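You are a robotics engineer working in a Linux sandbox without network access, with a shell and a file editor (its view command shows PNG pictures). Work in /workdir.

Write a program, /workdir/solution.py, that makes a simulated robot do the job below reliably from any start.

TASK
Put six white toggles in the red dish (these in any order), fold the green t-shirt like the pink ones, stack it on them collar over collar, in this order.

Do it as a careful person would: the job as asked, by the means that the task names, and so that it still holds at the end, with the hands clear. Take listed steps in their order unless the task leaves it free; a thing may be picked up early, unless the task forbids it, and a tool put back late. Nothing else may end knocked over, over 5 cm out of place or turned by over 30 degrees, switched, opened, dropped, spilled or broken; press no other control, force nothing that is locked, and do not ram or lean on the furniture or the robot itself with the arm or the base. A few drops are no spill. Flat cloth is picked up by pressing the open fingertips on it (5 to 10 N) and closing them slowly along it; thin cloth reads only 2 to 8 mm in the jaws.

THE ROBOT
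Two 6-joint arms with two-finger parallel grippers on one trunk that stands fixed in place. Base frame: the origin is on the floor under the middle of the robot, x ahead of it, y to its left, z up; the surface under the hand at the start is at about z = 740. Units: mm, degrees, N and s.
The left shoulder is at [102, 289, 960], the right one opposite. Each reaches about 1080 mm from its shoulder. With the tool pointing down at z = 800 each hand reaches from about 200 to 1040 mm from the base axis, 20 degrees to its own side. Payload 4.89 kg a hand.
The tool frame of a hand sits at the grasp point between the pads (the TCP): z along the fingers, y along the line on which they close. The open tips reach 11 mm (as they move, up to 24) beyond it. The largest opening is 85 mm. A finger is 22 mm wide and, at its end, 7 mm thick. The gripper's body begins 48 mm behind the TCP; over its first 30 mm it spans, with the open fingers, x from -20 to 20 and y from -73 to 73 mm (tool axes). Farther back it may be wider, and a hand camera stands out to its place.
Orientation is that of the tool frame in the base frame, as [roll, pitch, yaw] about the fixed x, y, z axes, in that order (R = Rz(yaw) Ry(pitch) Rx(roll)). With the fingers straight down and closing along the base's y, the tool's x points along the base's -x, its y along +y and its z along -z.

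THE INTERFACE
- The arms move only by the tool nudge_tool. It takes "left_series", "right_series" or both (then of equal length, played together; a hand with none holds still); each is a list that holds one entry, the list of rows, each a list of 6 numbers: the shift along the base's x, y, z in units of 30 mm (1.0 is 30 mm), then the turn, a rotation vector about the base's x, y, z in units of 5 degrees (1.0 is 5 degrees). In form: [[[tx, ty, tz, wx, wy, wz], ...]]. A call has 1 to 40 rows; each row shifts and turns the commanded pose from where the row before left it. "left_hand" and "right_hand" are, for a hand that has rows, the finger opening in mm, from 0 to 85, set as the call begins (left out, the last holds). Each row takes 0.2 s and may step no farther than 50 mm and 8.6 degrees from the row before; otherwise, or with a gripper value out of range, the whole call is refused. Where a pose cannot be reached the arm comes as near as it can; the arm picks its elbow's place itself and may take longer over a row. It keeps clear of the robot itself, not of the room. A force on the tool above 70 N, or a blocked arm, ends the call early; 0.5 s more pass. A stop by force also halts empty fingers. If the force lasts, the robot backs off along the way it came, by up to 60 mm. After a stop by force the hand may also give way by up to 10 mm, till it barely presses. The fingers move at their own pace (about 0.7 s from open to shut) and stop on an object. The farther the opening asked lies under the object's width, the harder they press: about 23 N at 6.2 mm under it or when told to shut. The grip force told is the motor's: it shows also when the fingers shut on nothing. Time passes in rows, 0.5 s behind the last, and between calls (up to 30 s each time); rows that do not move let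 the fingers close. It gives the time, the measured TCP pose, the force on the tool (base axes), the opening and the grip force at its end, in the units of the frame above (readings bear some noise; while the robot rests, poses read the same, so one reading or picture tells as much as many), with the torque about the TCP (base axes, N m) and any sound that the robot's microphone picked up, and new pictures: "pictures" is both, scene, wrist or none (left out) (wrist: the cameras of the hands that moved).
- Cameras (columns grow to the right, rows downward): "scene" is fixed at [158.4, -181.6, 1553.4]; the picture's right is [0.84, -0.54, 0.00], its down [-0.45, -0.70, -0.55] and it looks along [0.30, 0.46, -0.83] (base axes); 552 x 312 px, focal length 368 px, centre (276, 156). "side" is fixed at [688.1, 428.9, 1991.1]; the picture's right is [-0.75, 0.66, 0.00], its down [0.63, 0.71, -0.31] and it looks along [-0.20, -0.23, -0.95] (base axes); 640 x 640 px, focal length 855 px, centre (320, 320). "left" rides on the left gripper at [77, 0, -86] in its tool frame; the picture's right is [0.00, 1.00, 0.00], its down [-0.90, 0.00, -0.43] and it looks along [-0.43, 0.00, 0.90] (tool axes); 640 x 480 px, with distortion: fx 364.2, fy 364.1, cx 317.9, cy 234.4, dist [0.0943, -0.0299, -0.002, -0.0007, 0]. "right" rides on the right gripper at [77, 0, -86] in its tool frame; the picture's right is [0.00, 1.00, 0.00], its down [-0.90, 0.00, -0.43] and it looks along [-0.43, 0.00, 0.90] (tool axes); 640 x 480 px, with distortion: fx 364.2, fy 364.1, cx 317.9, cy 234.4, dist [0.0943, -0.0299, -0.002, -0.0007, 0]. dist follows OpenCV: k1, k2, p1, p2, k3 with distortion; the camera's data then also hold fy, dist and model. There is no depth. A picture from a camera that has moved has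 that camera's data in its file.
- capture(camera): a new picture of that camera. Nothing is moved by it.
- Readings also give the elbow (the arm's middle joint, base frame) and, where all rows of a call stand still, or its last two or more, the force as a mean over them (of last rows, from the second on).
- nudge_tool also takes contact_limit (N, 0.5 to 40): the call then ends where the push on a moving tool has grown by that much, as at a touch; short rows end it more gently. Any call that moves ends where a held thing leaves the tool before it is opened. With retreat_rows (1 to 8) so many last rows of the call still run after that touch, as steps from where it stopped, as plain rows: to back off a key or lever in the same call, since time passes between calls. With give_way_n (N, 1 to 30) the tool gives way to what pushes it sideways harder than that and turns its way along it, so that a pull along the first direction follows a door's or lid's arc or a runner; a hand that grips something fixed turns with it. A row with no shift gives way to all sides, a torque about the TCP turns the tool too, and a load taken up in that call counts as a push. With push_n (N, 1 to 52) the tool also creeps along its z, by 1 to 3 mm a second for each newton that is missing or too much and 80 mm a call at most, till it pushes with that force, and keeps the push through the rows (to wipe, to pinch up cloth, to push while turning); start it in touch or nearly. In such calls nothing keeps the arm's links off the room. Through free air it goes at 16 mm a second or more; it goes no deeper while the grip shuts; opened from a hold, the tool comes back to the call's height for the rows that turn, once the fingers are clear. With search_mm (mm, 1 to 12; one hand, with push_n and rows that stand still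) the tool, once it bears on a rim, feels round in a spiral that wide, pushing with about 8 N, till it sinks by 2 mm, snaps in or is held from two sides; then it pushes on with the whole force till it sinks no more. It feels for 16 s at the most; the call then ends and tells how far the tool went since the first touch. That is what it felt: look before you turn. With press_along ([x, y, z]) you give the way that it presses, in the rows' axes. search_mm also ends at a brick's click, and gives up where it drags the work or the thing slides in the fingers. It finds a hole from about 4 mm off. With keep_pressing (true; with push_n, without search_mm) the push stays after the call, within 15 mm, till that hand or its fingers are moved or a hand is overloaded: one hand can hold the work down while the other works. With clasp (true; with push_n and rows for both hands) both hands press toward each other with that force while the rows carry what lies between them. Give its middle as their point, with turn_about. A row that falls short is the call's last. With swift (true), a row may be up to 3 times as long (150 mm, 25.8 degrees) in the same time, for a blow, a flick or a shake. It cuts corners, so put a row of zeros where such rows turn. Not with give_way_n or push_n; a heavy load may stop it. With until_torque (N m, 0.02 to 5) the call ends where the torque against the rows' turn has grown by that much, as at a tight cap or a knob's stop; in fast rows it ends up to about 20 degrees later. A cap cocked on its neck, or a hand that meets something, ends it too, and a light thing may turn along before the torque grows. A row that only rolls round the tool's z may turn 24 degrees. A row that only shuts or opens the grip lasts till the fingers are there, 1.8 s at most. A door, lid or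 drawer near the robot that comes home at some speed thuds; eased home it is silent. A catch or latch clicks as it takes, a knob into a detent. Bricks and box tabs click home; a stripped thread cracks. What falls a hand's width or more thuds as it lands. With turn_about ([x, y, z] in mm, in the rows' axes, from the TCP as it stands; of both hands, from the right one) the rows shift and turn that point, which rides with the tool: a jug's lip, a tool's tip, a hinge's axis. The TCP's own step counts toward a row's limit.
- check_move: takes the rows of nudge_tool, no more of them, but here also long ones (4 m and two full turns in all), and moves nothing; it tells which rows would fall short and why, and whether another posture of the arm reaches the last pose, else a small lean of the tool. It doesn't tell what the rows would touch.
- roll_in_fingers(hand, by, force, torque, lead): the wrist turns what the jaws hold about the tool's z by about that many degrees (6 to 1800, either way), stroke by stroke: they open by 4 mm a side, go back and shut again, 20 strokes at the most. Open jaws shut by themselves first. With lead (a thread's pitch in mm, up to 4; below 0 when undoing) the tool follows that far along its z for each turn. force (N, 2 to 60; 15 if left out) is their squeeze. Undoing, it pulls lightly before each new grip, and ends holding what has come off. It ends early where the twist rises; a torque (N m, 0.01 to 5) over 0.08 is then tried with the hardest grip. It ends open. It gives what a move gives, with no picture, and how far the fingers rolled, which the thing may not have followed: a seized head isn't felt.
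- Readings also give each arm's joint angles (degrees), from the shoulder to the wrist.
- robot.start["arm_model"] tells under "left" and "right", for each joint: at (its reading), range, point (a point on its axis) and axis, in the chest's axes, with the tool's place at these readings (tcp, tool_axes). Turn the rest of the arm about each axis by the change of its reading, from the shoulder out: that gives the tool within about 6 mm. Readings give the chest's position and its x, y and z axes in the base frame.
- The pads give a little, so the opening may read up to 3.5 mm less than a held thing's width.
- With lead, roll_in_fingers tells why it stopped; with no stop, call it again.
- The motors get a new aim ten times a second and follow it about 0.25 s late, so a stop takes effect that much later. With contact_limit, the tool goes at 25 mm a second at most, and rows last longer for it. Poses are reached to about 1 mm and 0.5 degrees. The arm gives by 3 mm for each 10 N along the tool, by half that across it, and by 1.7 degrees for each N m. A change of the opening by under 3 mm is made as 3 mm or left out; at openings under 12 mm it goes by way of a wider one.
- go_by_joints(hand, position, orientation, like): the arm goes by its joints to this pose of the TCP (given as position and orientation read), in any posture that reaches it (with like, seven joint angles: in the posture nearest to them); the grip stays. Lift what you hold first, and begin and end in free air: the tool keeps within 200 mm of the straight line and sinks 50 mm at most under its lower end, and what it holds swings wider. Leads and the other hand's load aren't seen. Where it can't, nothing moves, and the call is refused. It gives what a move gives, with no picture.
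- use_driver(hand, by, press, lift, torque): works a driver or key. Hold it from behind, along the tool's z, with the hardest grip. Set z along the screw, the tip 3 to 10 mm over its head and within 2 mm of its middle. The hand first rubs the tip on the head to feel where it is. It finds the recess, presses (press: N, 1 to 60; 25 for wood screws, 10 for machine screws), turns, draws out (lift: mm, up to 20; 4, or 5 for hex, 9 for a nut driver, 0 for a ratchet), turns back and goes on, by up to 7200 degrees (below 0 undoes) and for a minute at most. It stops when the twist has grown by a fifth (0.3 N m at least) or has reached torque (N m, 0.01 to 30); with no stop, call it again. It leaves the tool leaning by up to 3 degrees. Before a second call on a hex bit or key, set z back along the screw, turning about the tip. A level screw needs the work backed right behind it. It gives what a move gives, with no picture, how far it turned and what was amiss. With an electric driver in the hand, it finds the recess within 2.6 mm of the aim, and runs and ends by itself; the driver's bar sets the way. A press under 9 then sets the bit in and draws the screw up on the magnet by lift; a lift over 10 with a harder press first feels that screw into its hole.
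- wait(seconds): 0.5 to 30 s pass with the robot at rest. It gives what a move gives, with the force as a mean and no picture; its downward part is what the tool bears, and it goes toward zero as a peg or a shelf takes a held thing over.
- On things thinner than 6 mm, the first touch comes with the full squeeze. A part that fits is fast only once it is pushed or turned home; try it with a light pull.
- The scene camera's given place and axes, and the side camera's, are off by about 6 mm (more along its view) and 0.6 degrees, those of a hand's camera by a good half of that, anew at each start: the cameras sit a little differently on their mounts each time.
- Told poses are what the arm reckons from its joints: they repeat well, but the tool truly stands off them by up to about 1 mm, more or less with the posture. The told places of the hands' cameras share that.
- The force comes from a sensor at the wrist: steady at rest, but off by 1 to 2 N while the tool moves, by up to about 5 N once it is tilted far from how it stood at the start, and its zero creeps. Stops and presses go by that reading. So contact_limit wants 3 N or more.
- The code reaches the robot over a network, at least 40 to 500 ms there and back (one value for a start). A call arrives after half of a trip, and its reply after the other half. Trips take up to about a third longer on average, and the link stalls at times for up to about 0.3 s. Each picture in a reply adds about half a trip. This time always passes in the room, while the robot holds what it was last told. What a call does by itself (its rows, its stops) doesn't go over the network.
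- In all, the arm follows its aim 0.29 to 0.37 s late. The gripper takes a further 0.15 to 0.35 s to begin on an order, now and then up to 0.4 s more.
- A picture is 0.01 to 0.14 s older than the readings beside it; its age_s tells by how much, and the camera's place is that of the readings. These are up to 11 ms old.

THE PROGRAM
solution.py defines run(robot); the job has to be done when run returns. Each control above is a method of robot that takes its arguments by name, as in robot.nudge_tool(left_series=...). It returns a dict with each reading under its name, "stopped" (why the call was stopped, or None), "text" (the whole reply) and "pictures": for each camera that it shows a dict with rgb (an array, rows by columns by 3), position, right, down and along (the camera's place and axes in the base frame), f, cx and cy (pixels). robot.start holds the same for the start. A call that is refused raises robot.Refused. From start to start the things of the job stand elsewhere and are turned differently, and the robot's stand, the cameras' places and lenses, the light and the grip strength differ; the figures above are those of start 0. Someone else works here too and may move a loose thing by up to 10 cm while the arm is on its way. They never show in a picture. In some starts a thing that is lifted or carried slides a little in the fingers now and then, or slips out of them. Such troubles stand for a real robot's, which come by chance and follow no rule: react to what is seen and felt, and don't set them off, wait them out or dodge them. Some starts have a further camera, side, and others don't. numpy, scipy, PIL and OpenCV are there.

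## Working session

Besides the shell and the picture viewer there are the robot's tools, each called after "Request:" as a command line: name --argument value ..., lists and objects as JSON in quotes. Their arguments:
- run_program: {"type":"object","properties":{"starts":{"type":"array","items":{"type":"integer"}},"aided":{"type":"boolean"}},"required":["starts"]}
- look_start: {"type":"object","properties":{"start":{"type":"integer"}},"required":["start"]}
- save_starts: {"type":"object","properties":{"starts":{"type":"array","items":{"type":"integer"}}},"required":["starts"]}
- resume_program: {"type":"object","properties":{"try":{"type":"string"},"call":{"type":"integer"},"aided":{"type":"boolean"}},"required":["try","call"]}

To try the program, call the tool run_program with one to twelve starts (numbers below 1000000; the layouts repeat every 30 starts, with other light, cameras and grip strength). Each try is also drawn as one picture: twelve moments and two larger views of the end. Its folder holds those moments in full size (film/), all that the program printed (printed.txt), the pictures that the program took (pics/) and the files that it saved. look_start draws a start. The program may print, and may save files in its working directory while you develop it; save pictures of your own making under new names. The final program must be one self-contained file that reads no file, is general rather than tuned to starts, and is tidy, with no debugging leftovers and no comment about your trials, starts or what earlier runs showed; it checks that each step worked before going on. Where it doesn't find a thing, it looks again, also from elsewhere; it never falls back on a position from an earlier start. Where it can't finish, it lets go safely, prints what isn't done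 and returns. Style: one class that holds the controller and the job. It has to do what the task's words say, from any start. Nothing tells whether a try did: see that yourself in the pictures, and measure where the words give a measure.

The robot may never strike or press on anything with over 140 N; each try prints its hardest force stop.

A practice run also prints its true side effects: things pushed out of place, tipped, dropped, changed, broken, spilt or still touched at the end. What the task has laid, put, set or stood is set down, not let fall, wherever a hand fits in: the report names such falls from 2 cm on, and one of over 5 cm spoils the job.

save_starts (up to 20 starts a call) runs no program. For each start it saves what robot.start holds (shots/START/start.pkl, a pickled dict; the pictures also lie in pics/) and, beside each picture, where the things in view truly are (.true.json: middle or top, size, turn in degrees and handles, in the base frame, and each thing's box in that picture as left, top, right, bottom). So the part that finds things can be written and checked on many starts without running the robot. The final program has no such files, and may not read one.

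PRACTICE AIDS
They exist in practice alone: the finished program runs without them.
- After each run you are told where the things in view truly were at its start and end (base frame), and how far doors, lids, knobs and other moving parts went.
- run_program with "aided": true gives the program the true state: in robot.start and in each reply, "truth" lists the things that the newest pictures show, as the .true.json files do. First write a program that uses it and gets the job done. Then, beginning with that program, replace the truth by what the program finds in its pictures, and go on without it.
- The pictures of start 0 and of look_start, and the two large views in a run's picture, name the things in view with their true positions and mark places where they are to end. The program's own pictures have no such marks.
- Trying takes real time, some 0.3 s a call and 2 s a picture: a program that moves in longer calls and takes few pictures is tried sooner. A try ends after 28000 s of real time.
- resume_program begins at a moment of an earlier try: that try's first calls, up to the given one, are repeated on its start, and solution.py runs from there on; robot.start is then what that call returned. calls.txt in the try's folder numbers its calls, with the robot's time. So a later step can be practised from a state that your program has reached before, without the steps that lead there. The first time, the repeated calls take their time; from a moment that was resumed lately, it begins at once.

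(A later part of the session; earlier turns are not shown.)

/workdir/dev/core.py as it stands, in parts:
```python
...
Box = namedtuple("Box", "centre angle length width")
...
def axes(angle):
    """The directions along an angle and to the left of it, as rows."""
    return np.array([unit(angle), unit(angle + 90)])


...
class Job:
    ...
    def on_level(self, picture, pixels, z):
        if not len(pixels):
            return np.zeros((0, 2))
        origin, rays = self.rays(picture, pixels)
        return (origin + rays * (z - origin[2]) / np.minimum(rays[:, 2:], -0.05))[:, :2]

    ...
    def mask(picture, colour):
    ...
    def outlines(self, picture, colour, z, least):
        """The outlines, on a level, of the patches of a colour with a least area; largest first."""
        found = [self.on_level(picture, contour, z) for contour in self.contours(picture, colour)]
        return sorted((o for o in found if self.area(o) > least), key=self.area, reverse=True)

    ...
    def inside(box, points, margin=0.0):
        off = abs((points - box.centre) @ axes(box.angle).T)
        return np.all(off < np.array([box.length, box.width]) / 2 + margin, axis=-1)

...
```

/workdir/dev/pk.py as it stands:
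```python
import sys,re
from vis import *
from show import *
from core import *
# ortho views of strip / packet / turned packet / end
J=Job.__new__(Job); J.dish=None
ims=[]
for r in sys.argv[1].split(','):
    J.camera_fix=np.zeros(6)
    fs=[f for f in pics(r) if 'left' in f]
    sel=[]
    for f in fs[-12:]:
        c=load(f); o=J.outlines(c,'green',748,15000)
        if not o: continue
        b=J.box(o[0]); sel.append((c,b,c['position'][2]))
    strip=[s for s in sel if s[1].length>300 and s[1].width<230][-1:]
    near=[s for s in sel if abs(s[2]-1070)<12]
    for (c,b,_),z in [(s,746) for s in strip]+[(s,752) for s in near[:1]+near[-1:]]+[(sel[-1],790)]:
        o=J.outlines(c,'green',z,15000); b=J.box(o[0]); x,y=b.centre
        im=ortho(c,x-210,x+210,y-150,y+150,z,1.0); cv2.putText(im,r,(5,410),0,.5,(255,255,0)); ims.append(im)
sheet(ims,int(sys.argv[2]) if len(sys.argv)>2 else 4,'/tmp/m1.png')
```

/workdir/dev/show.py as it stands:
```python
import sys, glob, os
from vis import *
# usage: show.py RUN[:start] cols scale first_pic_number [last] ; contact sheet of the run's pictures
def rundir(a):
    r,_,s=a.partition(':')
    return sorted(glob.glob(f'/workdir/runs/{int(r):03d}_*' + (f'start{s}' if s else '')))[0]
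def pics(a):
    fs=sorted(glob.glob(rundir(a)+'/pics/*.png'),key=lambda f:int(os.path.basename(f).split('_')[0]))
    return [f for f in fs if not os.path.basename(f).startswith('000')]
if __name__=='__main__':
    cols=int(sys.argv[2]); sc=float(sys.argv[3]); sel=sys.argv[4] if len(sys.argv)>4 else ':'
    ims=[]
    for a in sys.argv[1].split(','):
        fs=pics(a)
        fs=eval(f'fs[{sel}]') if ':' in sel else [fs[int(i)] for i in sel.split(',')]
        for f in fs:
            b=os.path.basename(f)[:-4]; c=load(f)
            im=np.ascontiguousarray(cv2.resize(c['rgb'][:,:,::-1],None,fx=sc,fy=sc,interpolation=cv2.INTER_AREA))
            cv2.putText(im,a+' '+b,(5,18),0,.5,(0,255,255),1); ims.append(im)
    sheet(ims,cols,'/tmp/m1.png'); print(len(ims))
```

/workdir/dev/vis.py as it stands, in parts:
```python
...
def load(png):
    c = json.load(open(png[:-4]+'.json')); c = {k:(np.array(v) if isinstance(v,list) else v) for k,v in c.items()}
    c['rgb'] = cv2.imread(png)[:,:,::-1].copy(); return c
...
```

Request:
run_program --starts '[73,76,78,65,69]' --aided true

```text
start 73: the program ran to its end; ended at 386 s after 183 calls; force stops 0; side effects: none; picture: runs/021_start73/film.png
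truly, at the start (base frame, mm): white toggle middle [315.0, 200.0, 752.0], turned -125.0 degrees; red dish middle [683.0, 597.0, 757.0], turned 18.0 degrees; white toggle middle [445.0, 190.0, 752.0], turned -50.0 degrees; white toggle middle [515.0, 258.0, 752.0], turned 175.0 degrees; white toggle middle [449.0, 336.0, 752.0], turned -97.0 degrees; white toggle middle [307.0, 322.0, 752.0], turned -69.0 degrees; white toggle middle [389.0, 259.0, 752.0], turned -15.0 degrees; green t-shirt middle [445.0, 260.0, 742.0], its own corners (two of the hem, then the upper outer ends) [[240.0, 109.0, 742.0], [240.0, 411.0, 743.0], [546.0, 490.0, 743.0], [546.0, 30.0, 743.0]], the middle of its top edge [625.0, 260.0, 742.0], 100% lying open; folded pink t-shirt middle [347.0, 593.0, 770.0], turned -86.0 degrees; folded pink t-shirt middle [343.0, 586.0, 750.0], turned -89.0 degrees; brown mailer left inner wall middle [355.0, -51.0, 741.0], turned to 0.0 degrees (shut 90.0, open 0.0); brown mailer left wall top middle [355.0, -85.0, 741.0], turned to 0.0 degrees (shut 90.0, open 0.0); brown mailer left back ear middle [442.0, -130.0, 741.0], turned to 0.0 degrees (shut 90.0, open 0.0); brown mailer left lid wing middle [530.0, -140.0, 741.0], turned to 0.0 degrees (shut 90.0, open 0.0); brown mailer left outer wall middle [355.0, -120.0, 741.0], turned to -0.0 degrees (shut 90.0, open 0.0); brown mailer left front ear middle [268.0, -130.0, 741.0], turned to -0.0 degrees (shut 90.0, open 0.0)
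truly, at the end (base frame, mm): white toggle middle [647.0, 559.0, 753.0], turned 15.0 degrees; red dish middle [683.0, 597.0, 757.0], turned 18.0 degrees; white toggle middle [636.0, 611.0, 753.0], turned -164.0 degrees; white toggle middle [736.0, 584.0, 753.0], turned 20.0 degrees; white toggle middle [713.0, 634.0, 753.0], turned 19.0 degrees; white toggle middle [692.0, 572.0, 753.0], turned 20.0 degrees; white toggle middle [676.0, 618.0, 753.0], turned 20.0 degrees; green t-shirt middle [338.0, 590.0, 791.0], its own corners (two of the hem, then the upper outer ends) [[404.0, 642.0, 790.0], [410.0, 556.0, 789.0], [373.0, 629.0, 788.0], [377.0, 572.0, 792.0]], the middle of its top edge [441.0, 600.0, 782.0], 31% lying open; folded pink t-shirt middle [347.0, 593.0, 770.0], turned -86.0 degrees; folded pink t-shirt middle [343.0, 586.0, 750.0], turned -89.0 degrees; brown mailer right back ear middle [442.0, -350.0, 741.0], turned to 0.0 degrees (shut 90.0, open 0.0); brown mailer right outer wall middle [355.0, -360.0, 741.0], turned to -0.0 degrees (shut 90.0, open 0.0); brown mailer right wall top middle [355.0, -395.0, 741.0], turned to 0.0 degrees (shut 90.0, open 0.0); brown mailer back wall middle [443.0, -240.0, 741.0], turned to -0.0 degrees (shut 90.0, open 0.0); brown mailer right lid wing middle [530.0, -340.0, 741.0], turned to 0.0 degrees (shut 90.0, open 0.0); brown mailer middle [355.0, -240.0, 741.0], turned -90.0 degrees
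truly, parts that move: brown mailer left inner wall turns from 90 (shut) to 0 (open) degrees: 0 at the start, 0 to 0 on the way, 0 at the end; brown mailer left wall top turns from 90 (shut) to 0 (open) degrees: 0 at the start, 0 to 0 on the way, 0 at the end; brown mailer left back ear turns from 90 (shut) to 0 (open) degrees: 0 at the start, 0 to 0 on the way, 0 at the end; brown mailer left lid wing turns from 90 (shut) to 0 (open) degrees: 0 at the start, 0 to 0 on the way, 0 at the end; brown mailer left outer wall turns from 90 (shut) to 0 (open) degrees: -0 at the start, -0 to -0 on the way, -0 at the end; brown mailer left front ear turns from 90 (shut) to 0 (open) degrees: -0 at the start, -0 to -0 on the way, -0 at the end; brown mailer right back ear turns from 90 (shut) to 0 (open) degrees: 0 at the start, 0 to 0 on the way, 0 at the end; brown mailer right outer wall turns from 90 (shut) to 0 (open) degrees: -0 at the start, -0 to -0 on the way, -0 at the end

start 76: the program ran to its end; ended at 352 s after 164 calls; force stops 0; side effects: none; picture: runs/021_start76/film.png
truly, at the start (base frame, mm): white toggle middle [515.0, 50.0, 752.0], turned -125.0 degrees; red dish middle [867.0, 429.0, 757.0], turned -135.0 degrees; white toggle middle [655.0, 185.0, 752.0], turned -105.0 degrees; white toggle middle [505.0, 187.0, 752.0], turned -71.0 degrees; white toggle middle [585.0, 115.0, 752.0], turned -10.0 degrees; white toggle middle [715.0, 110.0, 752.0], turned -160.0 degrees; white toggle middle [641.0, 36.0, 752.0], turned -58.0 degrees; green t-shirt middle [645.0, 110.0, 742.0], its own corners (two of the hem, then the upper outer ends) [[440.0, -41.0, 742.0], [440.0, 260.0, 743.0], [746.0, 340.0, 743.0], [746.0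, -120.0, 743.0]], the middle of its top edge [825.0, 110.0, 742.0], 100% lying open; folded pink t-shirt middle [541.0, 444.0, 770.0], turned -93.0 degrees; folded pink t-shirt middle [535.0, 437.0, 750.0], turned -96.0 degrees; brown mailer left inner wall middle [555.0, -201.0, 741.0], turned to 0.0 degrees (shut 90.0, open 0.0); brown mailer left wall top middle [555.0, -235.0, 741.0], turned to 0.0 degrees (shut 90.0, open 0.0); brown mailer left outer wall middle [555.0, -270.0, 741.0], turned to -0.0 degrees (shut 90.0, open 0.0); brown mailer left front ear middle [468.0, -280.0, 741.0], turned to -0.0 degrees (shut 90.0, open 0.0); brown mailer left back ear middle [642.0, -280.0, 741.0], turned to 0.0 degrees (shut 90.0, open 0.0); brown mailer left lid wing middle [730.0, -290.0, 741.0], turned to 0.0 degrees (shut 90.0, open 0.0)
truly, at the end (base frame, mm): white toggle middle [818.0, 413.0, 753.0], turned -135.0 degrees; red dish middle [867.0, 429.0, 757.0], turned -135.0 degrees; white toggle middle [917.0, 442.0, 753.0], turned -137.0 degrees; white toggle middle [878.0, 477.0, 753.0], turned -132.0 degrees; white toggle middle [891.0, 413.0, 753.0], turned -139.0 degrees; white toggle middle [849.0, 448.0, 753.0], turned -134.0 degrees; white toggle middle [857.0, 382.0, 753.0], turned -136.0 degrees; green t-shirt middle [532.0, 446.0, 792.0], its own corners (two of the hem, then the upper outer ends) [[615.0, 484.0, 791.0], [600.0, 379.0, 790.0], [567.0, 471.0, 787.0], [563.0, 422.0, 790.0]], the middle of its top edge [633.0, 455.0, 782.0], 31% lying open; folded pink t-shirt middle [541.0, 444.0, 770.0], turned -93.0 degrees; folded pink t-shirt middle [535.0, 437.0, 750.0], turned -96.0 degrees; brown mailer left front ear middle [468.0, -280.0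, 741.0], turned to -0.0 degrees (shut 90.0, open 0.0); brown mailer front wall middle [467.0, -390.0, 741.0], turned to 0.0 degrees (shut 90.0, open 0.0); brown mailer left outer wall middle [555.0, -270.0, 741.0], turned to -0.0 degrees (shut 90.0, open 0.0); brown mailer middle [555.0, -390.0, 741.0], turned -90.0 degrees; brown mailer left wall top middle [555.0, -235.0, 741.0], turned to 0.0 degrees (shut 90.0, open 0.0); brown mailer right front ear middle [468.0, -500.0, 741.0], turned to -0.0 degrees (shut 90.0, open 0.0)
truly, parts that move: brown mailer left inner wall turns from 90 (shut) to 0 (open) degrees: 0 at the start, 0 to 0 on the way, 0 at the end; brown mailer left wall top turns from 90 (shut) to 0 (open) degrees: 0 at the start, 0 to 0 on the way, 0 at the end; brown mailer left outer wall turns from 90 (shut) to 0 (open) degrees: -0 at the start, -0 to -0 on the way, -0 at the end; brown mailer left front ear turns from 90 (shut) to 0 (open) degrees: -0 at the start, -0 to -0 on the way, -0 at the end; brown mailer left back ear turns from 90 (shut) to 0 (open) degrees: 0 at the start, 0 to 0 on the way, 0 at the end; brown mailer left lid wing turns from 90 (shut) to 0 (open) degrees: 0 at the start, 0 to 0 on the way, 0 at the end; brown mailer front wall turns from 90 (shut) to 0 (open) degrees: 0 at the start, 0 to 0 on the way, 0 at the end; brown mailer back wall turns from 90 (shut) to 0 (open) degrees: -0 at the start, -0 to -0 on the way, -0 at the end

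start 78: the program ran to its end; ended at 304 s after 173 calls; force stops 0; side effects: none; picture: runs/021_start78/film.png
truly, at the start (base frame, mm): white toggle middle [435.0, 315.0, 752.0], turned -10.0 degrees; red dish middle [746.0, 630.0, 757.0], turned -152.0 degrees; white toggle middle [355.0, 388.0, 752.0], turned -70.0 degrees; white toggle middle [505.0, 385.0, 752.0], turned -105.0 degrees; white toggle middle [565.0, 310.0, 752.0], turned -160.0 degrees; white toggle middle [495.0, 240.0, 752.0], turned -50.0 degrees; white toggle middle [365.0, 250.0, 752.0], turned -125.0 degrees; green t-shirt middle [495.0, 310.0, 742.0], its own corners (two of the hem, then the upper outer ends) [[290.0, 159.0, 742.0], [290.0, 461.0, 743.0], [596.0, 540.0, 743.0], [596.0, 80.0, 743.0]], the middle of its top edge [675.0, 310.0, 742.0], 100% lying open; folded pink t-shirt middle [416.0, 637.0, 770.0], turned -93.0 degrees; folded pink t-shirt middle [410.0, 630.0, 750.0], turned -96.0 degrees; brown mailer left lid wing middle [580.0, -90.0, 741.0], turned to 0.0 degrees (shut 90.0, open 0.0); brown mailer left back ear middle [492.0, -80.0, 741.0], turned to 0.0 degrees (shut 90.0, open 0.0); brown mailer left inner wall middle [405.0, -1.0, 741.0], turned to 0.0 degrees (shut 90.0, open 0.0); brown mailer left wall top middle [405.0, -35.0, 741.0], turned to 0.0 degrees (shut 90.0, open 0.0); brown mailer left outer wall middle [405.0, -70.0, 741.0], turned to -0.0 degrees (shut 90.0, open 0.0); brown mailer lid middle [579.0, -190.0, 741.0], turned to -0.0 degrees (shut 90.0, open 0.0)
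truly, at the end (base frame, mm): white toggle middle [693.0, 630.0, 753.0], turned -149.0 degrees; red dish middle [746.0, 630.0, 757.0], turned -152.0 degrees; white toggle middle [719.0, 587.0, 753.0], turned -149.0 degrees; white toggle middle [797.0, 632.0, 753.0], turned -153.0 degrees; white toggle middle [771.0, 679.0, 753.0], turned -149.0 degrees; white toggle middle [758.0, 609.0, 753.0], turned -151.0 degrees; white toggle middle [733.0, 652.0, 753.0], turned -153.0 degrees; green t-shirt middle [407.0, 634.0, 792.0], its own corners (two of the hem, then the upper outer ends) [[481.0, 682.0, 789.0], [474.0, 592.0, 789.0], [457.0, 658.0, 787.0], [440.0, 608.0, 793.0]], the middle of its top edge [509.0, 633.0, 782.0], 29% lying open; folded pink t-shirt middle [416.0, 637.0, 770.0], turned -93.0 degrees; folded pink t-shirt middle [410.0, 630.0, 750.0], turned -96.0 degrees; brown mailer right wall top middle [405.0, -345.0, 741.0], turned to 0.0 degrees (shut 90.0, open 0.0); brown mailer right outer wall middle [405.0, -310.0, 741.0], turned to -0.0 degrees (shut 90.0, open 0.0); brown mailer right inner wall middle [405.0, -379.0, 741.0], turned to 0.0 degrees (shut 90.0, open 0.0); brown mailer right back ear middle [492.0, -300.0, 741.0], turned to 0.0 degrees (shut 90.0, open 0.0); brown mailer right front ear middle [318.0, -300.0, 741.0], turned to -0.0 degrees (shut 90.0, open 0.0); brown mailer middle [405.0, -190.0, 741.0], turned -90.0 degrees
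truly, parts that move: brown mailer left lid wing turns from 90 (shut) to 0 (open) degrees: 0 at the start, 0 to 0 on the way, 0 at the end; brown mailer left back ear turns from 90 (shut) to 0 (open) degrees: 0 at the start, 0 to 0 on the way, 0 at the end; brown mailer left inner wall turns from 90 (shut) to 0 (open) degrees: 0 at the start, 0 to 0 on the way, 0 at the end; brown mailer left wall top turns from 90 (shut) to 0 (open) degrees: 0 at the start, 0 to 0 on the way, 0 at the end; brown mailer left outer wall turns from 90 (shut) to 0 (open) degrees: -0 at the start, -0 to -0 on the way, -0 at the end; brown mailer lid turns from 90 (shut) to 0 (open) degrees: -0 at the start, -0 to -0 on the way, -0 at the end; brown mailer right back ear turns from 90 (shut) to 0 (open) degrees: 0 at the start, 0 to 0 on the way, 0 at the end; brown mailer back wall turns from 90 (shut) to 0 (open) degrees: -0 at the start, -0 to -0 on the way, -0 at the end

start 65: the program ran to its end; ended at 345 s after 165 calls; force stops 0; side effects: none; picture: runs/021_start65/film.png
truly, at the start (base frame, mm): white toggle middle [535.0, 115.0, 752.0], turned -10.0 degrees; red dish middle [851.0, 336.0, 757.0], turned -162.0 degrees; white toggle middle [665.0, 110.0, 752.0], turned -160.0 degrees; white toggle middle [455.0, 180.0, 752.0], turned -70.0 degrees; white toggle middle [465.0, 50.0, 752.0], turned -125.0 degrees; white toggle middle [595.0, 40.0, 752.0], turned -50.0 degrees; white toggle middle [605.0, 185.0, 752.0], turned -105.0 degrees; green t-shirt middle [595.0, 110.0, 742.0], its own corners (two of the hem, then the upper outer ends) [[390.0, -41.0, 742.0], [390.0, 260.0, 743.0], [696.0, 340.0, 743.0], [696.0, -120.0, 743.0]],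 the middle of its top edge [775.0, 110.0, 742.0], 100% lying open; folded pink t-shirt middle [508.0, 454.0, 770.0], turned -92.0 degrees; folded pink t-shirt middle [502.0, 447.0, 750.0], turned -95.0 degrees; brown mailer left inner wall middle [505.0, -201.0, 741.0], turned to 0.0 degrees (shut 90.0, open 0.0); brown mailer left wall top middle [505.0, -235.0, 741.0], turned to 0.0 degrees (shut 90.0, open 0.0); brown mailer left outer wall middle [505.0, -270.0, 741.0], turned to -0.0 degrees (shut 90.0, open 0.0); brown mailer left back ear middle [592.0, -280.0, 741.0], turned to 0.0 degrees (shut 90.0, open 0.0); brown mailer left front ear middle [418.0, -280.0, 741.0], turned to -0.0 degrees (shut 90.0, open 0.0); brown mailer left lid wing middle [680.0, -290.0, 741.0], turned to 0.0 degrees (shut 90.0, open 0.0)
truly, at the end (base frame, mm): white toggle middle [817.0, 297.0, 753.0], turned 15.0 degrees; red dish middle [851.0, 336.0, 757.0], turned -162.0 degrees; white toggle middle [801.0, 346.0, 753.0], turned 15.0 degrees; white toggle middle [903.0, 328.0, 753.0], turned 22.0 degrees; white toggle middle [888.0, 375.0, 753.0], turned 22.0 degrees; white toggle middle [860.0, 313.0, 753.0], turned 18.0 degrees; white toggle middle [844.0, 361.0, 753.0], turned 18.0 degrees; green t-shirt middle [500.0, 456.0, 793.0], its own corners (two of the hem, then the upper outer ends) [[579.0, 506.0, 795.0], [571.0, 425.0, 788.0], [519.0, 480.0, 785.0], [539.0, 435.0, 794.0]], the middle of its top edge [598.0, 457.0, 782.0], 28% lying open; folded pink t-shirt middle [508.0, 454.0, 770.0], turned -92.0 degrees; brown mailer left front ear middle [418.0, -280.0, 741.0], turned to -0.0 degrees (shut 90.0, open 0.0); brown mailer front wall middle [417.0, -390.0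, 741.0], turned to 0.0 degrees (shut 90.0, open 0.0); brown mailer left outer wall middle [505.0, -270.0, 741.0], turned to -0.0 degrees (shut 90.0, open 0.0); brown mailer middle [505.0, -390.0, 741.0], turned -90.0 degrees; brown mailer left wall top middle [505.0, -235.0, 741.0], turned to 0.0 degrees (shut 90.0, open 0.0); brown mailer left inner wall middle [505.0, -201.0, 741.0], turned to 0.0 degrees (shut 90.0, open 0.0); brown mailer right front ear middle [418.0, -500.0, 741.0], turned to -0.0 degrees (shut 90.0, open 0.0)
truly, parts that move: brown mailer left inner wall turns from 90 (shut) to 0 (open) degrees: 0 at the start, 0 to 0 on the way, 0 at the end; brown mailer left wall top turns from 90 (shut) to 0 (open) degrees: 0 at the start, 0 to 0 on the way, 0 at the end; brown mailer left outer wall turns from 90 (shut) to 0 (open) degrees: -0 at the start, -0 to -0 on the way, -0 at the end; brown mailer left back ear turns from 90 (shut) to 0 (open) degrees: 0 at the start, 0 to 0 on the way, 0 at the end; brown mailer left front ear turns from 90 (shut) to 0 (open) degrees: -0 at the start, -0 to -0 on the way, -0 at the end; brown mailer left lid wing turns from 90 (shut) to 0 (open) degrees: 0 at the start, 0 to 0 on the way, 0 at the end; brown mailer front wall turns from 90 (shut) to 0 (open) degrees: 0 at the start, 0 to 0 on the way, 0 at the end; brown mailer right front ear turns from 90 (shut) to 0 (open) degrees: -0 at the start, -0 to -0 on the way, -0 at the end

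start 69: the program ran to its end; ended at 481 s after 210 calls; force stops 0; side effects: none; picture: runs/021_start69/film.png
truly, at the start (base frame, mm): white toggle middle [499.0, 385.0, 752.0], turned -98.0 degrees; red dish middle [780.0, 549.0, 757.0], turned 18.0 degrees; white toggle middle [354.0, 385.0, 752.0], turned -71.0 degrees; white toggle middle [496.0, 243.0, 752.0], turned -53.0 degrees; white toggle middle [435.0, 315.0, 752.0], turned -10.0 degrees; white toggle middle [565.0, 310.0, 752.0], turned -160.0 degrees; white toggle middle [364.0, 252.0, 752.0], turned -126.0 degrees; green t-shirt middle [495.0, 310.0, 742.0], its own corners (two of the hem, then the upper outer ends) [[290.0, 159.0, 742.0], [290.0, 461.0, 743.0], [596.0, 540.0, 743.0], [596.0, 80.0, 743.0]], the middle of its top edge [675.0, 310.0, 742.0], 100% lying open; brown mailer left inner wall middle [405.0, -1.0, 741.0], turned to 0.0 degrees (shut 90.0, open 0.0); folded pink t-shirt middle [396.0, 640.0, 770.0], turned -84.0 degrees; brown mailer left wall top middle [405.0, -35.0, 741.0], turned to 0.0 degrees (shut 90.0, open 0.0); folded pink t-shirt middle [392.0, 635.0, 750.0], turned -86.0 degrees; brown mailer left back ear middle [492.0, -80.0, 741.0], turned to 0.0 degrees (shut 90.0, open 0.0); brown mailer left outer wall middle [405.0, -70.0, 741.0], turned to -0.0 degrees (shut 90.0, open 0.0); brown mailer left lid wing middle [580.0, -90.0, 741.0], turned to 0.0 degrees (shut 90.0, open 0.0); brown mailer left front ear middle [318.0, -80.0, 741.0], turned to -0.0 degrees (shut 90.0, open 0.0)
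truly, at the end (base frame, mm): white toggle middle [745.0, 514.0, 753.0], turned 15.0 degrees; red dish middle [780.0, 549.0, 757.0], turned 18.0 degrees; white toggle middle [729.0, 562.0, 753.0], turned 14.0 degrees; white toggle middle [834.0, 532.0, 753.0], turned 17.0 degrees; white toggle middle [816.0, 589.0, 753.0], turned 22.0 degrees; white toggle middle [775.0, 569.0, 753.0], turned 19.0 degrees; white toggle middle [789.0, 524.0, 758.0], turned 18.0 degrees; green t-shirt middle [385.0, 636.0, 793.0], its own corners (two of the hem, then the upper outer ends) [[457.0, 683.0, 795.0], [472.0, 584.0, 791.0], [408.0, 657.0, 788.0], [425.0, 618.0, 790.0]], the middle of its top edge [481.0, 660.0, 783.0], 29% lying open; folded pink t-shirt middle [396.0, 640.0, 770.0], turned -84.0 degrees; folded pink t-shirt middle [392.0, 635.0, 750.0], turned -86.0 degrees; brown mailer right wall top middle [405.0, -345.0, 741.0], turned to 0.0 degrees (shut 90.0, open 0.0); brown mailer right outer wall middle [405.0, -310.0, 741.0], turned to -0.0 degrees (shut 90.0, open 0.0); brown mailer right inner wall middle [405.0, -379.0, 741.0], turned to 0.0 degrees (shut 90.0, open 0.0); brown mailer right back ear middle [492.0, -300.0, 741.0], turned to 0.0 degrees (shut 90.0, open 0.0); brown mailer right front ear middle [318.0, -300.0, 741.0], turned to -0.0 degrees (shut 90.0, open 0.0); brown mailer middle [405.0, -190.0, 741.0], turned -90.0 degrees
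truly, parts that move: brown mailer left inner wall turns from 90 (shut) to 0 (open) degrees: 0 at the start, 0 to 0 on the way, 0 at the end; brown mailer left wall top turns from 90 (shut) to 0 (open) degrees: 0 at the start, 0 to 0 on the way, 0 at the end; brown mailer left back ear turns from 90 (shut) to 0 (open) degrees: 0 at the start, 0 to 0 on the way, 0 at the end; brown mailer left outer wall turns from 90 (shut) to 0 (open) degrees: -0 at the start, -0 to -0 on the way, -0 at the end; brown mailer left lid wing turns from 90 (shut) to 0 (open) degrees: 0 at the start, 0 to 0 on the way, 0 at the end; brown mailer left front ear turns from 90 (shut) to 0 (open) degrees: -0 at the start, -0 to -0 on the way, -0 at the end; brown mailer back wall turns from 90 (shut) to 0 (open) degrees: -0 at the start, -0 to -0 on the way, -0 at the end; brown mailer front wall turns from 90 (shut) to 0 (open) degrees: 0 at the start, 0 to 0 on the way, 0 at the end
```

```bash
cd /workdir/runs && for s in 73 76 78 65 69; do echo == $s; grep -E "DRAG|PEEK|MEAS green|STOP|TROUBLE|Error|DISHMOVED|reach|3 0 \{'push_n': 8" 021_start$s/log.txt | cut -c1-200; grep -B12 "PEEK pinched" 021_start$s/log.txt | grep TRUE | tail -1 | grep -o "own_corners.*"; done; cd ../dev; python show.py 21:73,21:76,21:78,21:65,21:69 3 0.8 -1:
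```

```text
== 73
DISHMOVED
DISHMOVED
DRAG [40.4, -99.8]
PEEK pinched [[305.0, 124.0], [301.0, 187.0]] [650.0, 178.0, 756.0] 770.0
PEEK 13 [[306.0, 124.0], [302.0, 188.0]] [489.0, 172.0, 886.0] 888.0
PEEK 17 [[306.0, 124.0], [302.0, 188.0]] [415.0, 170.0, 878.0] 880.0
PEEK 21 [[306.0, 124.0], [302.0, 188.0]] [356.0, 168.0, 843.0] 845.0
PEEK 26 [[307.0, 125.0], [306.0, 185.0]] [328.0, 167.0, 778.0] 781.0
  368.5 3 0 {'push_n': 8.0} l [362.7, 393.8, 746.6, 5.2, 0.8, -7.5] F 9.6 w 6.0 35.5 
MEAS green [[345.3, 592.0], 5.5, 202.9, 197.4]
own_corners': [[281.0, 123.0, 750.0], [276.0, 185.0, 754.0], [575.0, 138.0, 761.0], [570.0, 196.0, 752.0]], 'lies_open': 0.56, 'neck': [652.0, 174.0, 742.0]}
== 76
DRAG [0.0, -0.0]
PEEK pinched [[458.0, 85.0], [467.0, 161.0]] [814.0, 106.0, 749.0] 766.0
PEEK 13 [[458.0, 85.0], [467.0, 161.0]] [657.0, 106.0, 874.0] 889.0
PEEK 17 [[458.0, 85.0], [467.0, 162.0]] [585.0, 107.0, 866.0] 881.0
PEEK 21 [[458.0, 84.0], [467.0, 162.0]] [529.0, 107.0, 832.0] 846.0
PEEK 26 [[459.0, 85.0], [469.0, 159.0]] [501.0, 107.0, 769.0] 782.0
  334.1 3 0 {'push_n': 8.0} l [532.4, 248.3, 746.2, -3.2, -0.2, -7.2] F 10.0 w 7.6 15.1 
MEAS green [[539.2, 446.5], -4.0, 196.3, 203.5]
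own_corners': [[439.0, 74.0, 751.0], [444.0, 150.0, 757.0], [738.0, 87.0, 760.0], [739.0, 140.0, 752.0]], 'lies_open': 0.57, 'neck': [818.0, 105.0, 742.0]}
== 78
DRAG [32.3, -79.9]
PEEK pinched [[345.0, 175.0], [343.0, 244.0]] [696.0, 234.0, 751.0] 771.0
PEEK 13 [[345.0, 175.0], [343.0, 242.0]] [536.0, 230.0, 879.0] 888.0
PEEK 17 [[345.0, 175.0], [343.0, 244.0]] [462.0, 227.0, 871.0] 878.0
PEEK 21 [[345.0, 175.0], [343.0, 244.0]] [404.0, 225.0, 836.0] 843.0
PEEK 26 [[346.0, 178.0], [346.0, 240.0]] [376.0, 224.0, 772.0] 779.0
  287.7 3 0 {'push_n': 8.0} l [405.3, 437.3, 746.8, -2.8, 0.1, -7.3] F 9.0 w 7.5 15.0 
MEAS green [[412.6, 634.5], -2.5, 201.1, 189.4]
own_corners': [[321.0, 178.0, 751.0], [320.0, 250.0, 759.0], [623.0, 200.0, 762.0], [610.0, 255.0, 754.0]], 'lies_open': 0.56, 'neck': [694.0, 233.0, 742.0]}
== 65
DRAG [0.0, -0.0]
PEEK pinched [[411.0, 59.0], [413.0, 123.0]] [761.0, 106.0, 748.0] 773.0
PEEK 13 [[411.0, 59.0], [413.0, 124.0]] [596.0, 106.0, 876.0] 886.0
PEEK 17 [[411.0, 58.0], [413.0, 124.0]] [521.0, 106.0, 868.0] 878.0
PEEK 21 [[411.0, 58.0], [413.0, 125.0]] [463.0, 105.0, 832.0] 840.0
PEEK 26 [[411.0, 57.0], [412.0, 125.0]] [435.0, 105.0, 768.0] 778.0
  328.8 3 0 {'push_n': 8.0} l [500.7, 250.2, 746.1, -2.6, -0.3, -7.4] F 8.0 w 8.1 19.2 
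MEAS green [[507.8, 455.8], -2.8, 195.8, 188.8]
own_corners': [[392.0, 54.0, 753.0], [392.0, 117.0, 756.0], [685.0, 71.0, 758.0], [679.0, 135.0, 752.0]], 'lies_open': 0.55, 'neck': [764.0, 109.0, 742.0]}
== 69
DISHMOVED
DISHMOVED
DISHMOVED
DISHMOVED
DISHMOVED
DISHMOVED
DISHMOVED
DISHMOVED
DISHMOVED
DRAG [32.0, -80.0]
PEEK pinched [[341.0, 207.0], [333.0, 285.0]] [689.0, 234.0, 749.0] 767.0
PEEK 13 [[341.0, 207.0], [333.0, 286.0]] [531.0, 234.0, 875.0] 884.0
PEEK 17 [[341.0, 207.0], [333.0, 286.0]] [457.0, 234.0, 867.0] 876.0
PEEK 21 [[341.0, 207.0], [333.0, 287.0]] [400.0, 235.0, 833.0] 841.0
PEEK 26 [[343.0, 210.0], [335.0, 285.0]] [372.0, 234.0, 769.0] 778.0
  463.3 3 0 {'push_n': 8.0} l [419.1, 444.8, 746.2, 7.0, 0.9, -7.4] F 8.7 w 6.4 24.3 
MEAS green [[392.3, 638.5], 2.8, 195.1, 203.0]
own_corners': [[322.0, 207.0, 753.0], [314.0, 285.0, 751.0], [613.0, 222.0, 758.0], [619.0, 266.0, 751.0]], 'lies_open': 0.57, 'neck': [692.0, 236.0, 742.0]}
5
```

View /tmp/m1.png

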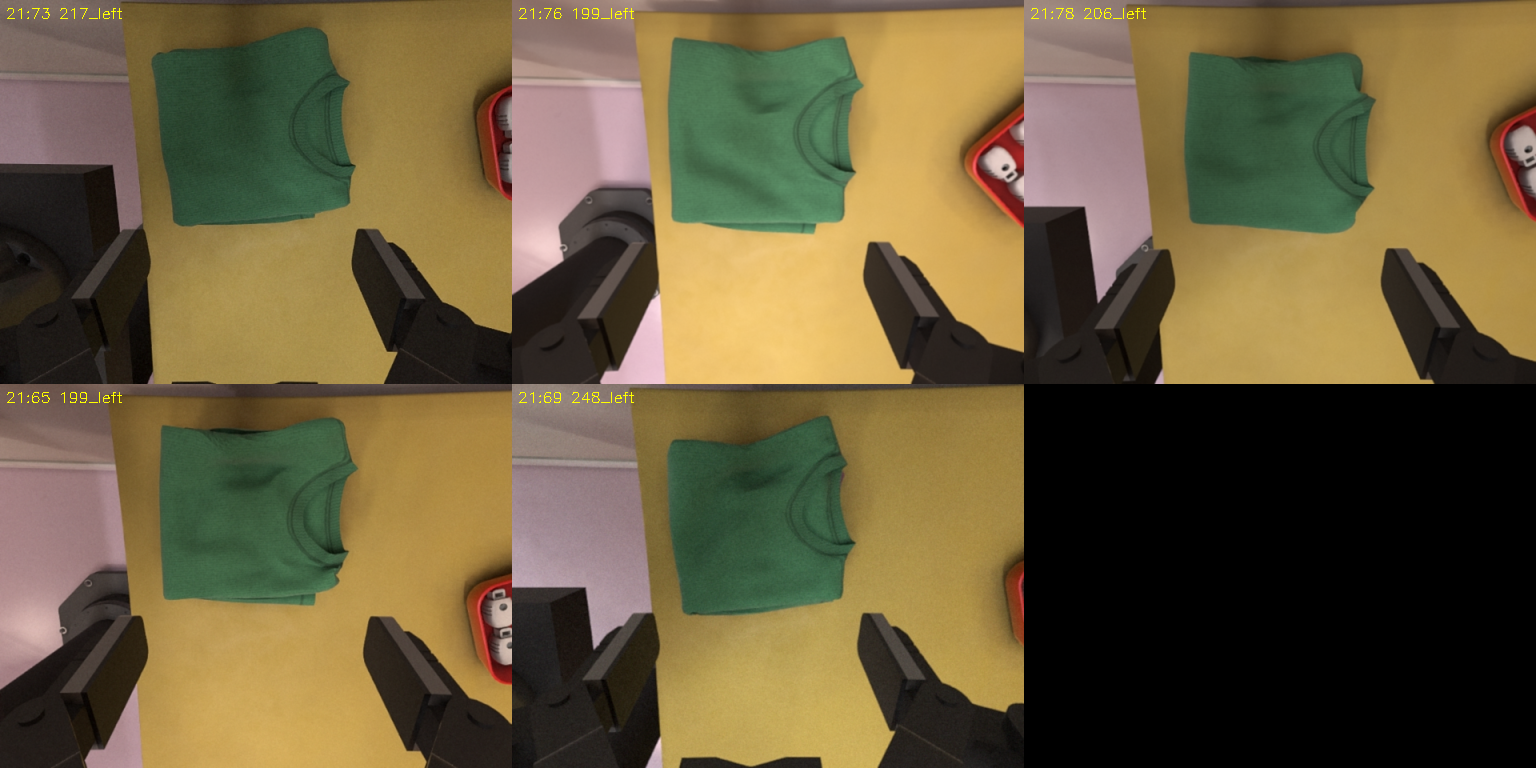

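```bash
cd /workdir/dev && python show.py 21:76 4 0.55 -15:-5; cp /tmp/m1.png /tmp/m2.png; grep -E "DISH" ../runs/021_start69/log.txt | head -12;  python show.py 21:69 4 0.5 3:15
```

```text
10
DISH [[780.3, 549.5], 17.8, 158.9, 129.1] 0
DISH [[780.6, 549.6], 17.8, 159.0, 129.2] 1
DISHMOVED
DISH [[780.3, 549.6], 18.0, 158.9, 129.2] 0
DISHMOVED
DISH [[780.5, 549.6], 18.0, 159.1, 129.3] 0
DISH [[780.4, 549.4], 17.5, 159.0, 129.3] 2
DISHMOVED
DISH [[780.3, 549.6], 18.0, 159.0, 129.2] 1
DISHMOVED
DISH [[780.5, 549.6], 18.0, 158.9, 129.2] 1
DISHMOVED
12
```

View /tmp/m2.png

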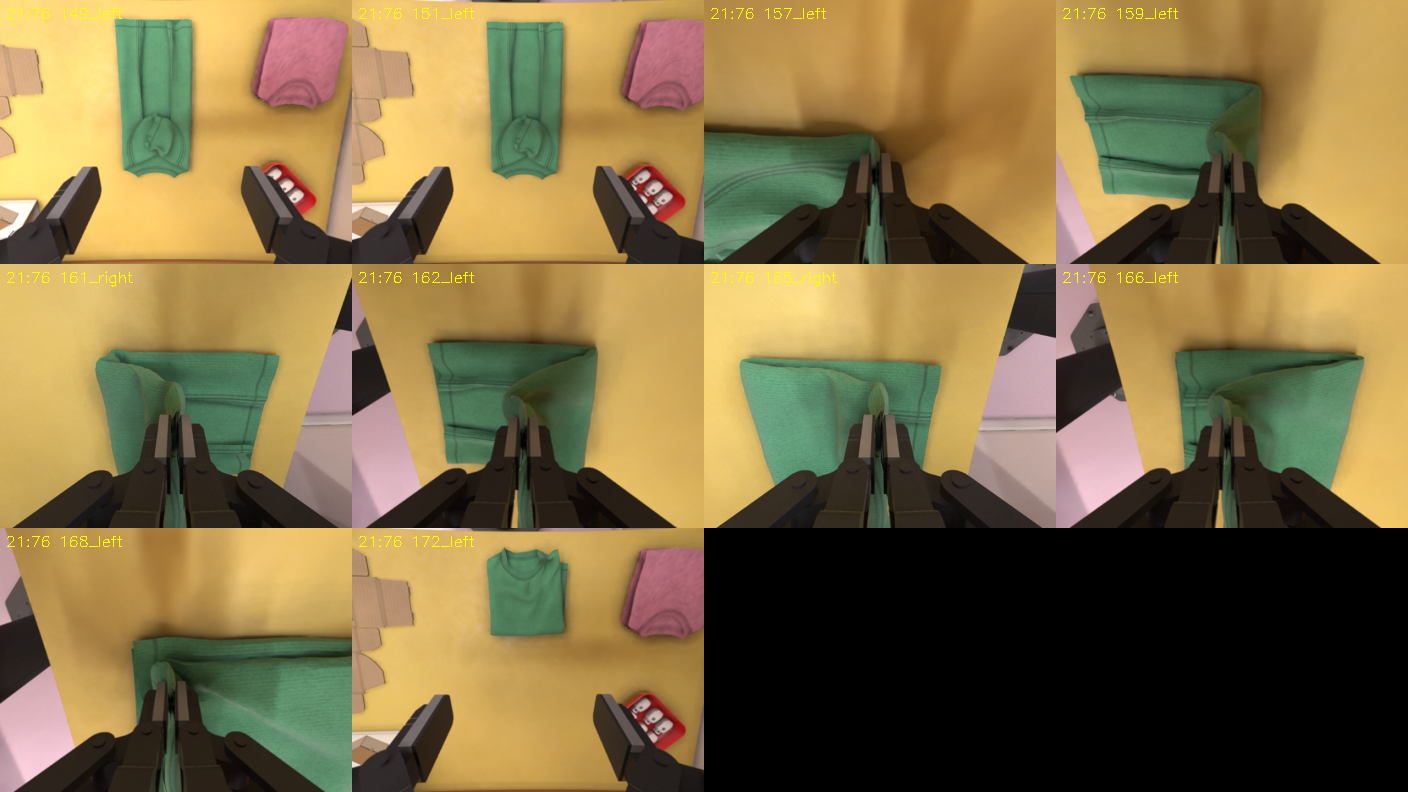

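View /tmp/m1.png

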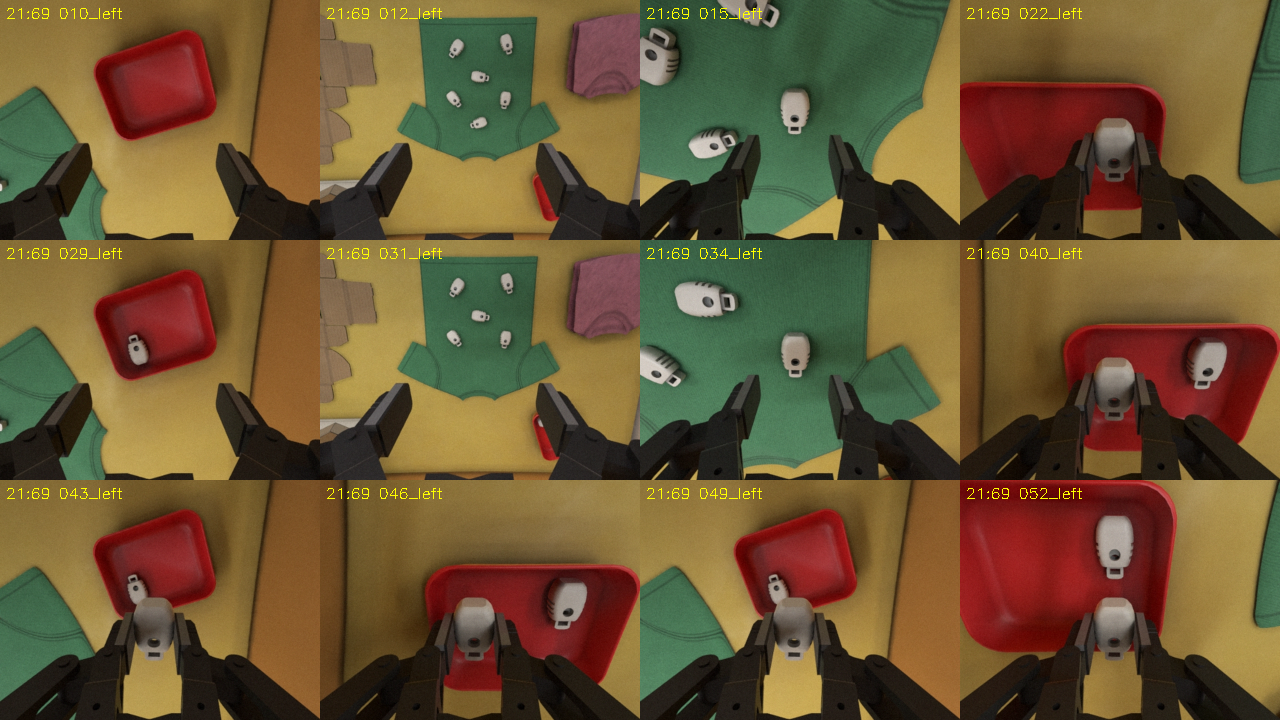

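```bash
cd /workdir/dev && cat > off3.py <<'E'
import re
from vis import *
from show import *
from core import *
J=Job.__new__(Job); J.camera_fix=np.zeros(6)
fs=pics('21:69'); J.dish=Box(np.array([780.3,549.5]),17.8,158.9,129.1)
ims=[]
for f in fs:
    if os.path.basename(f)[:3] in ('040','046','022'):
        c=load(f); m=J.mask(c,'table'); hsv=cv2.cvtColor(cv2.GaussianBlur(c['rgb'],(0,0),.9),cv2.COLOR_RGB2HSV_FULL)
        px=2*np.argwhere(m[::2,::2])[:,::-1]; ins=J.inside(J.dish,J.on_level(c,px,775),-9); q=px[ins]
        print(f[-12:],ins.sum(),np.median(hsv[...,2]),np.percentile(hsv[q[:,1],q[:,0]],[5,50,95],axis=0).tolist() if len(q) else '', np.percentile(hsv[...,2][m>0],[2,10,50]))
for s in (73,76,78,65,69):
    log=open(rundir(f'21:{s}')+'/log.txt').read().split('\n')
    i=[k for k,l in enumerate(log) if l.startswith('PEEK 26')][0]
    hands=re.findall(r'[lr] \[([^\]]*)\]',log[i-1]); hands=np.array([[float(x) for x in h.split(',')[:2]] for h in hands])
    after=[l for l in log[i:] if l.startswith(('TRUE','SHIRT'))][2:4]
    before=[l for l in log[:i] if l.startswith('SHIRT')][-1]
    t=eval(after[1][5:])
    rights=[k for k,f in enumerate(pics(f'21:{s}')) if 'right' in f]; c=load(pics(f'21:{s}')[rights[0]+1])
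    b=eval(before[6:].split(' area')[0]); o=J.outlines(c,'green',748,3000)[0]; u,v=(o@axes(b[1]).T).T
    hem=np.percentile(u[u<u.min()+25],50); e=u<hem+25; vv=np.percentile(v[e],[3,97])
    h=hands@axes(b[1]).T
    print(s,'hem',hem.round(),'v',vv.round(),'w',np.ptp(vv).round(),'hands-hem',(h[:,0]-hem).round(),'side miss',(vv.mean()-h[:,1].mean()).round(),after[0],'neck-hem',(np.array(t['neck'][:2])@axes(b[1])[0]-hem).round(), 'truehem',(np.array(t['own_corners'])[:2,:2]@axes(b[1])[0]-hem).round())
E
python off3.py; python pk.py 21:73,21:76,21:78,21:65,21:69 8
```

```text
022_left.png 46 110.0 [[23.0, 117.75, 34.25], [24.0, 160.0, 39.0], [26.75, 187.5, 43.75]] [ 46. 100. 131.]
040_left.png 1283 113.0 [[23.0, 107.0, 34.0], [25.0, 124.0, 37.0], [28.0, 150.0, 40.0]] [ 36.  55. 125.]
046_left.png 923 107.0 [[23.0, 110.0, 33.0], [25.0, 124.0, 35.0], [28.0, 154.89999999999998, 38.0]] [ 34.  68. 120.]
73 hem 305.0 v [ 69. 237.] w 168.0 hands-hem [17. 24.] side miss 7.0 SHIRT [[366.2, 155.0], 2.5, 197.7, 185.2] area 34159 neck-hem -28.0 truehem [5. 5.]
76 hem 456.0 v [ 27. 206.] w 179.0 hands-hem [33. 33.] side miss 7.0 SHIRT [[534.1, 113.8], 1.2, 194.3, 186.1] area 33574 neck-hem -18.0 truehem [ 3. 11.]
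78 hem 346.0 v [109. 278.] w 169.0 hands-hem [24. 30.] side miss -10.0 SHIRT [[409.5, 213.6], 1.8, 200.0, 179.2] area 33380 neck-hem -25.0 truehem [7. 9.]
65 hem 404.0 v [ 11. 187.] w 176.0 hands-hem [21. 34.] side miss 7.0 SHIRT [[480.7, 100.2], 1.5, 191.8, 177.5] area 31896 neck-hem -16.0 truehem [ 8. 10.]
69 hem 330.0 v [165. 333.] w 168.0 hands-hem [31. 31.] side miss 12.0 SHIRT [[411.6, 234.8], 0.2, 195.4, 186.6] area 33915 neck-hem -13.0 truehem [13.  3.]
```

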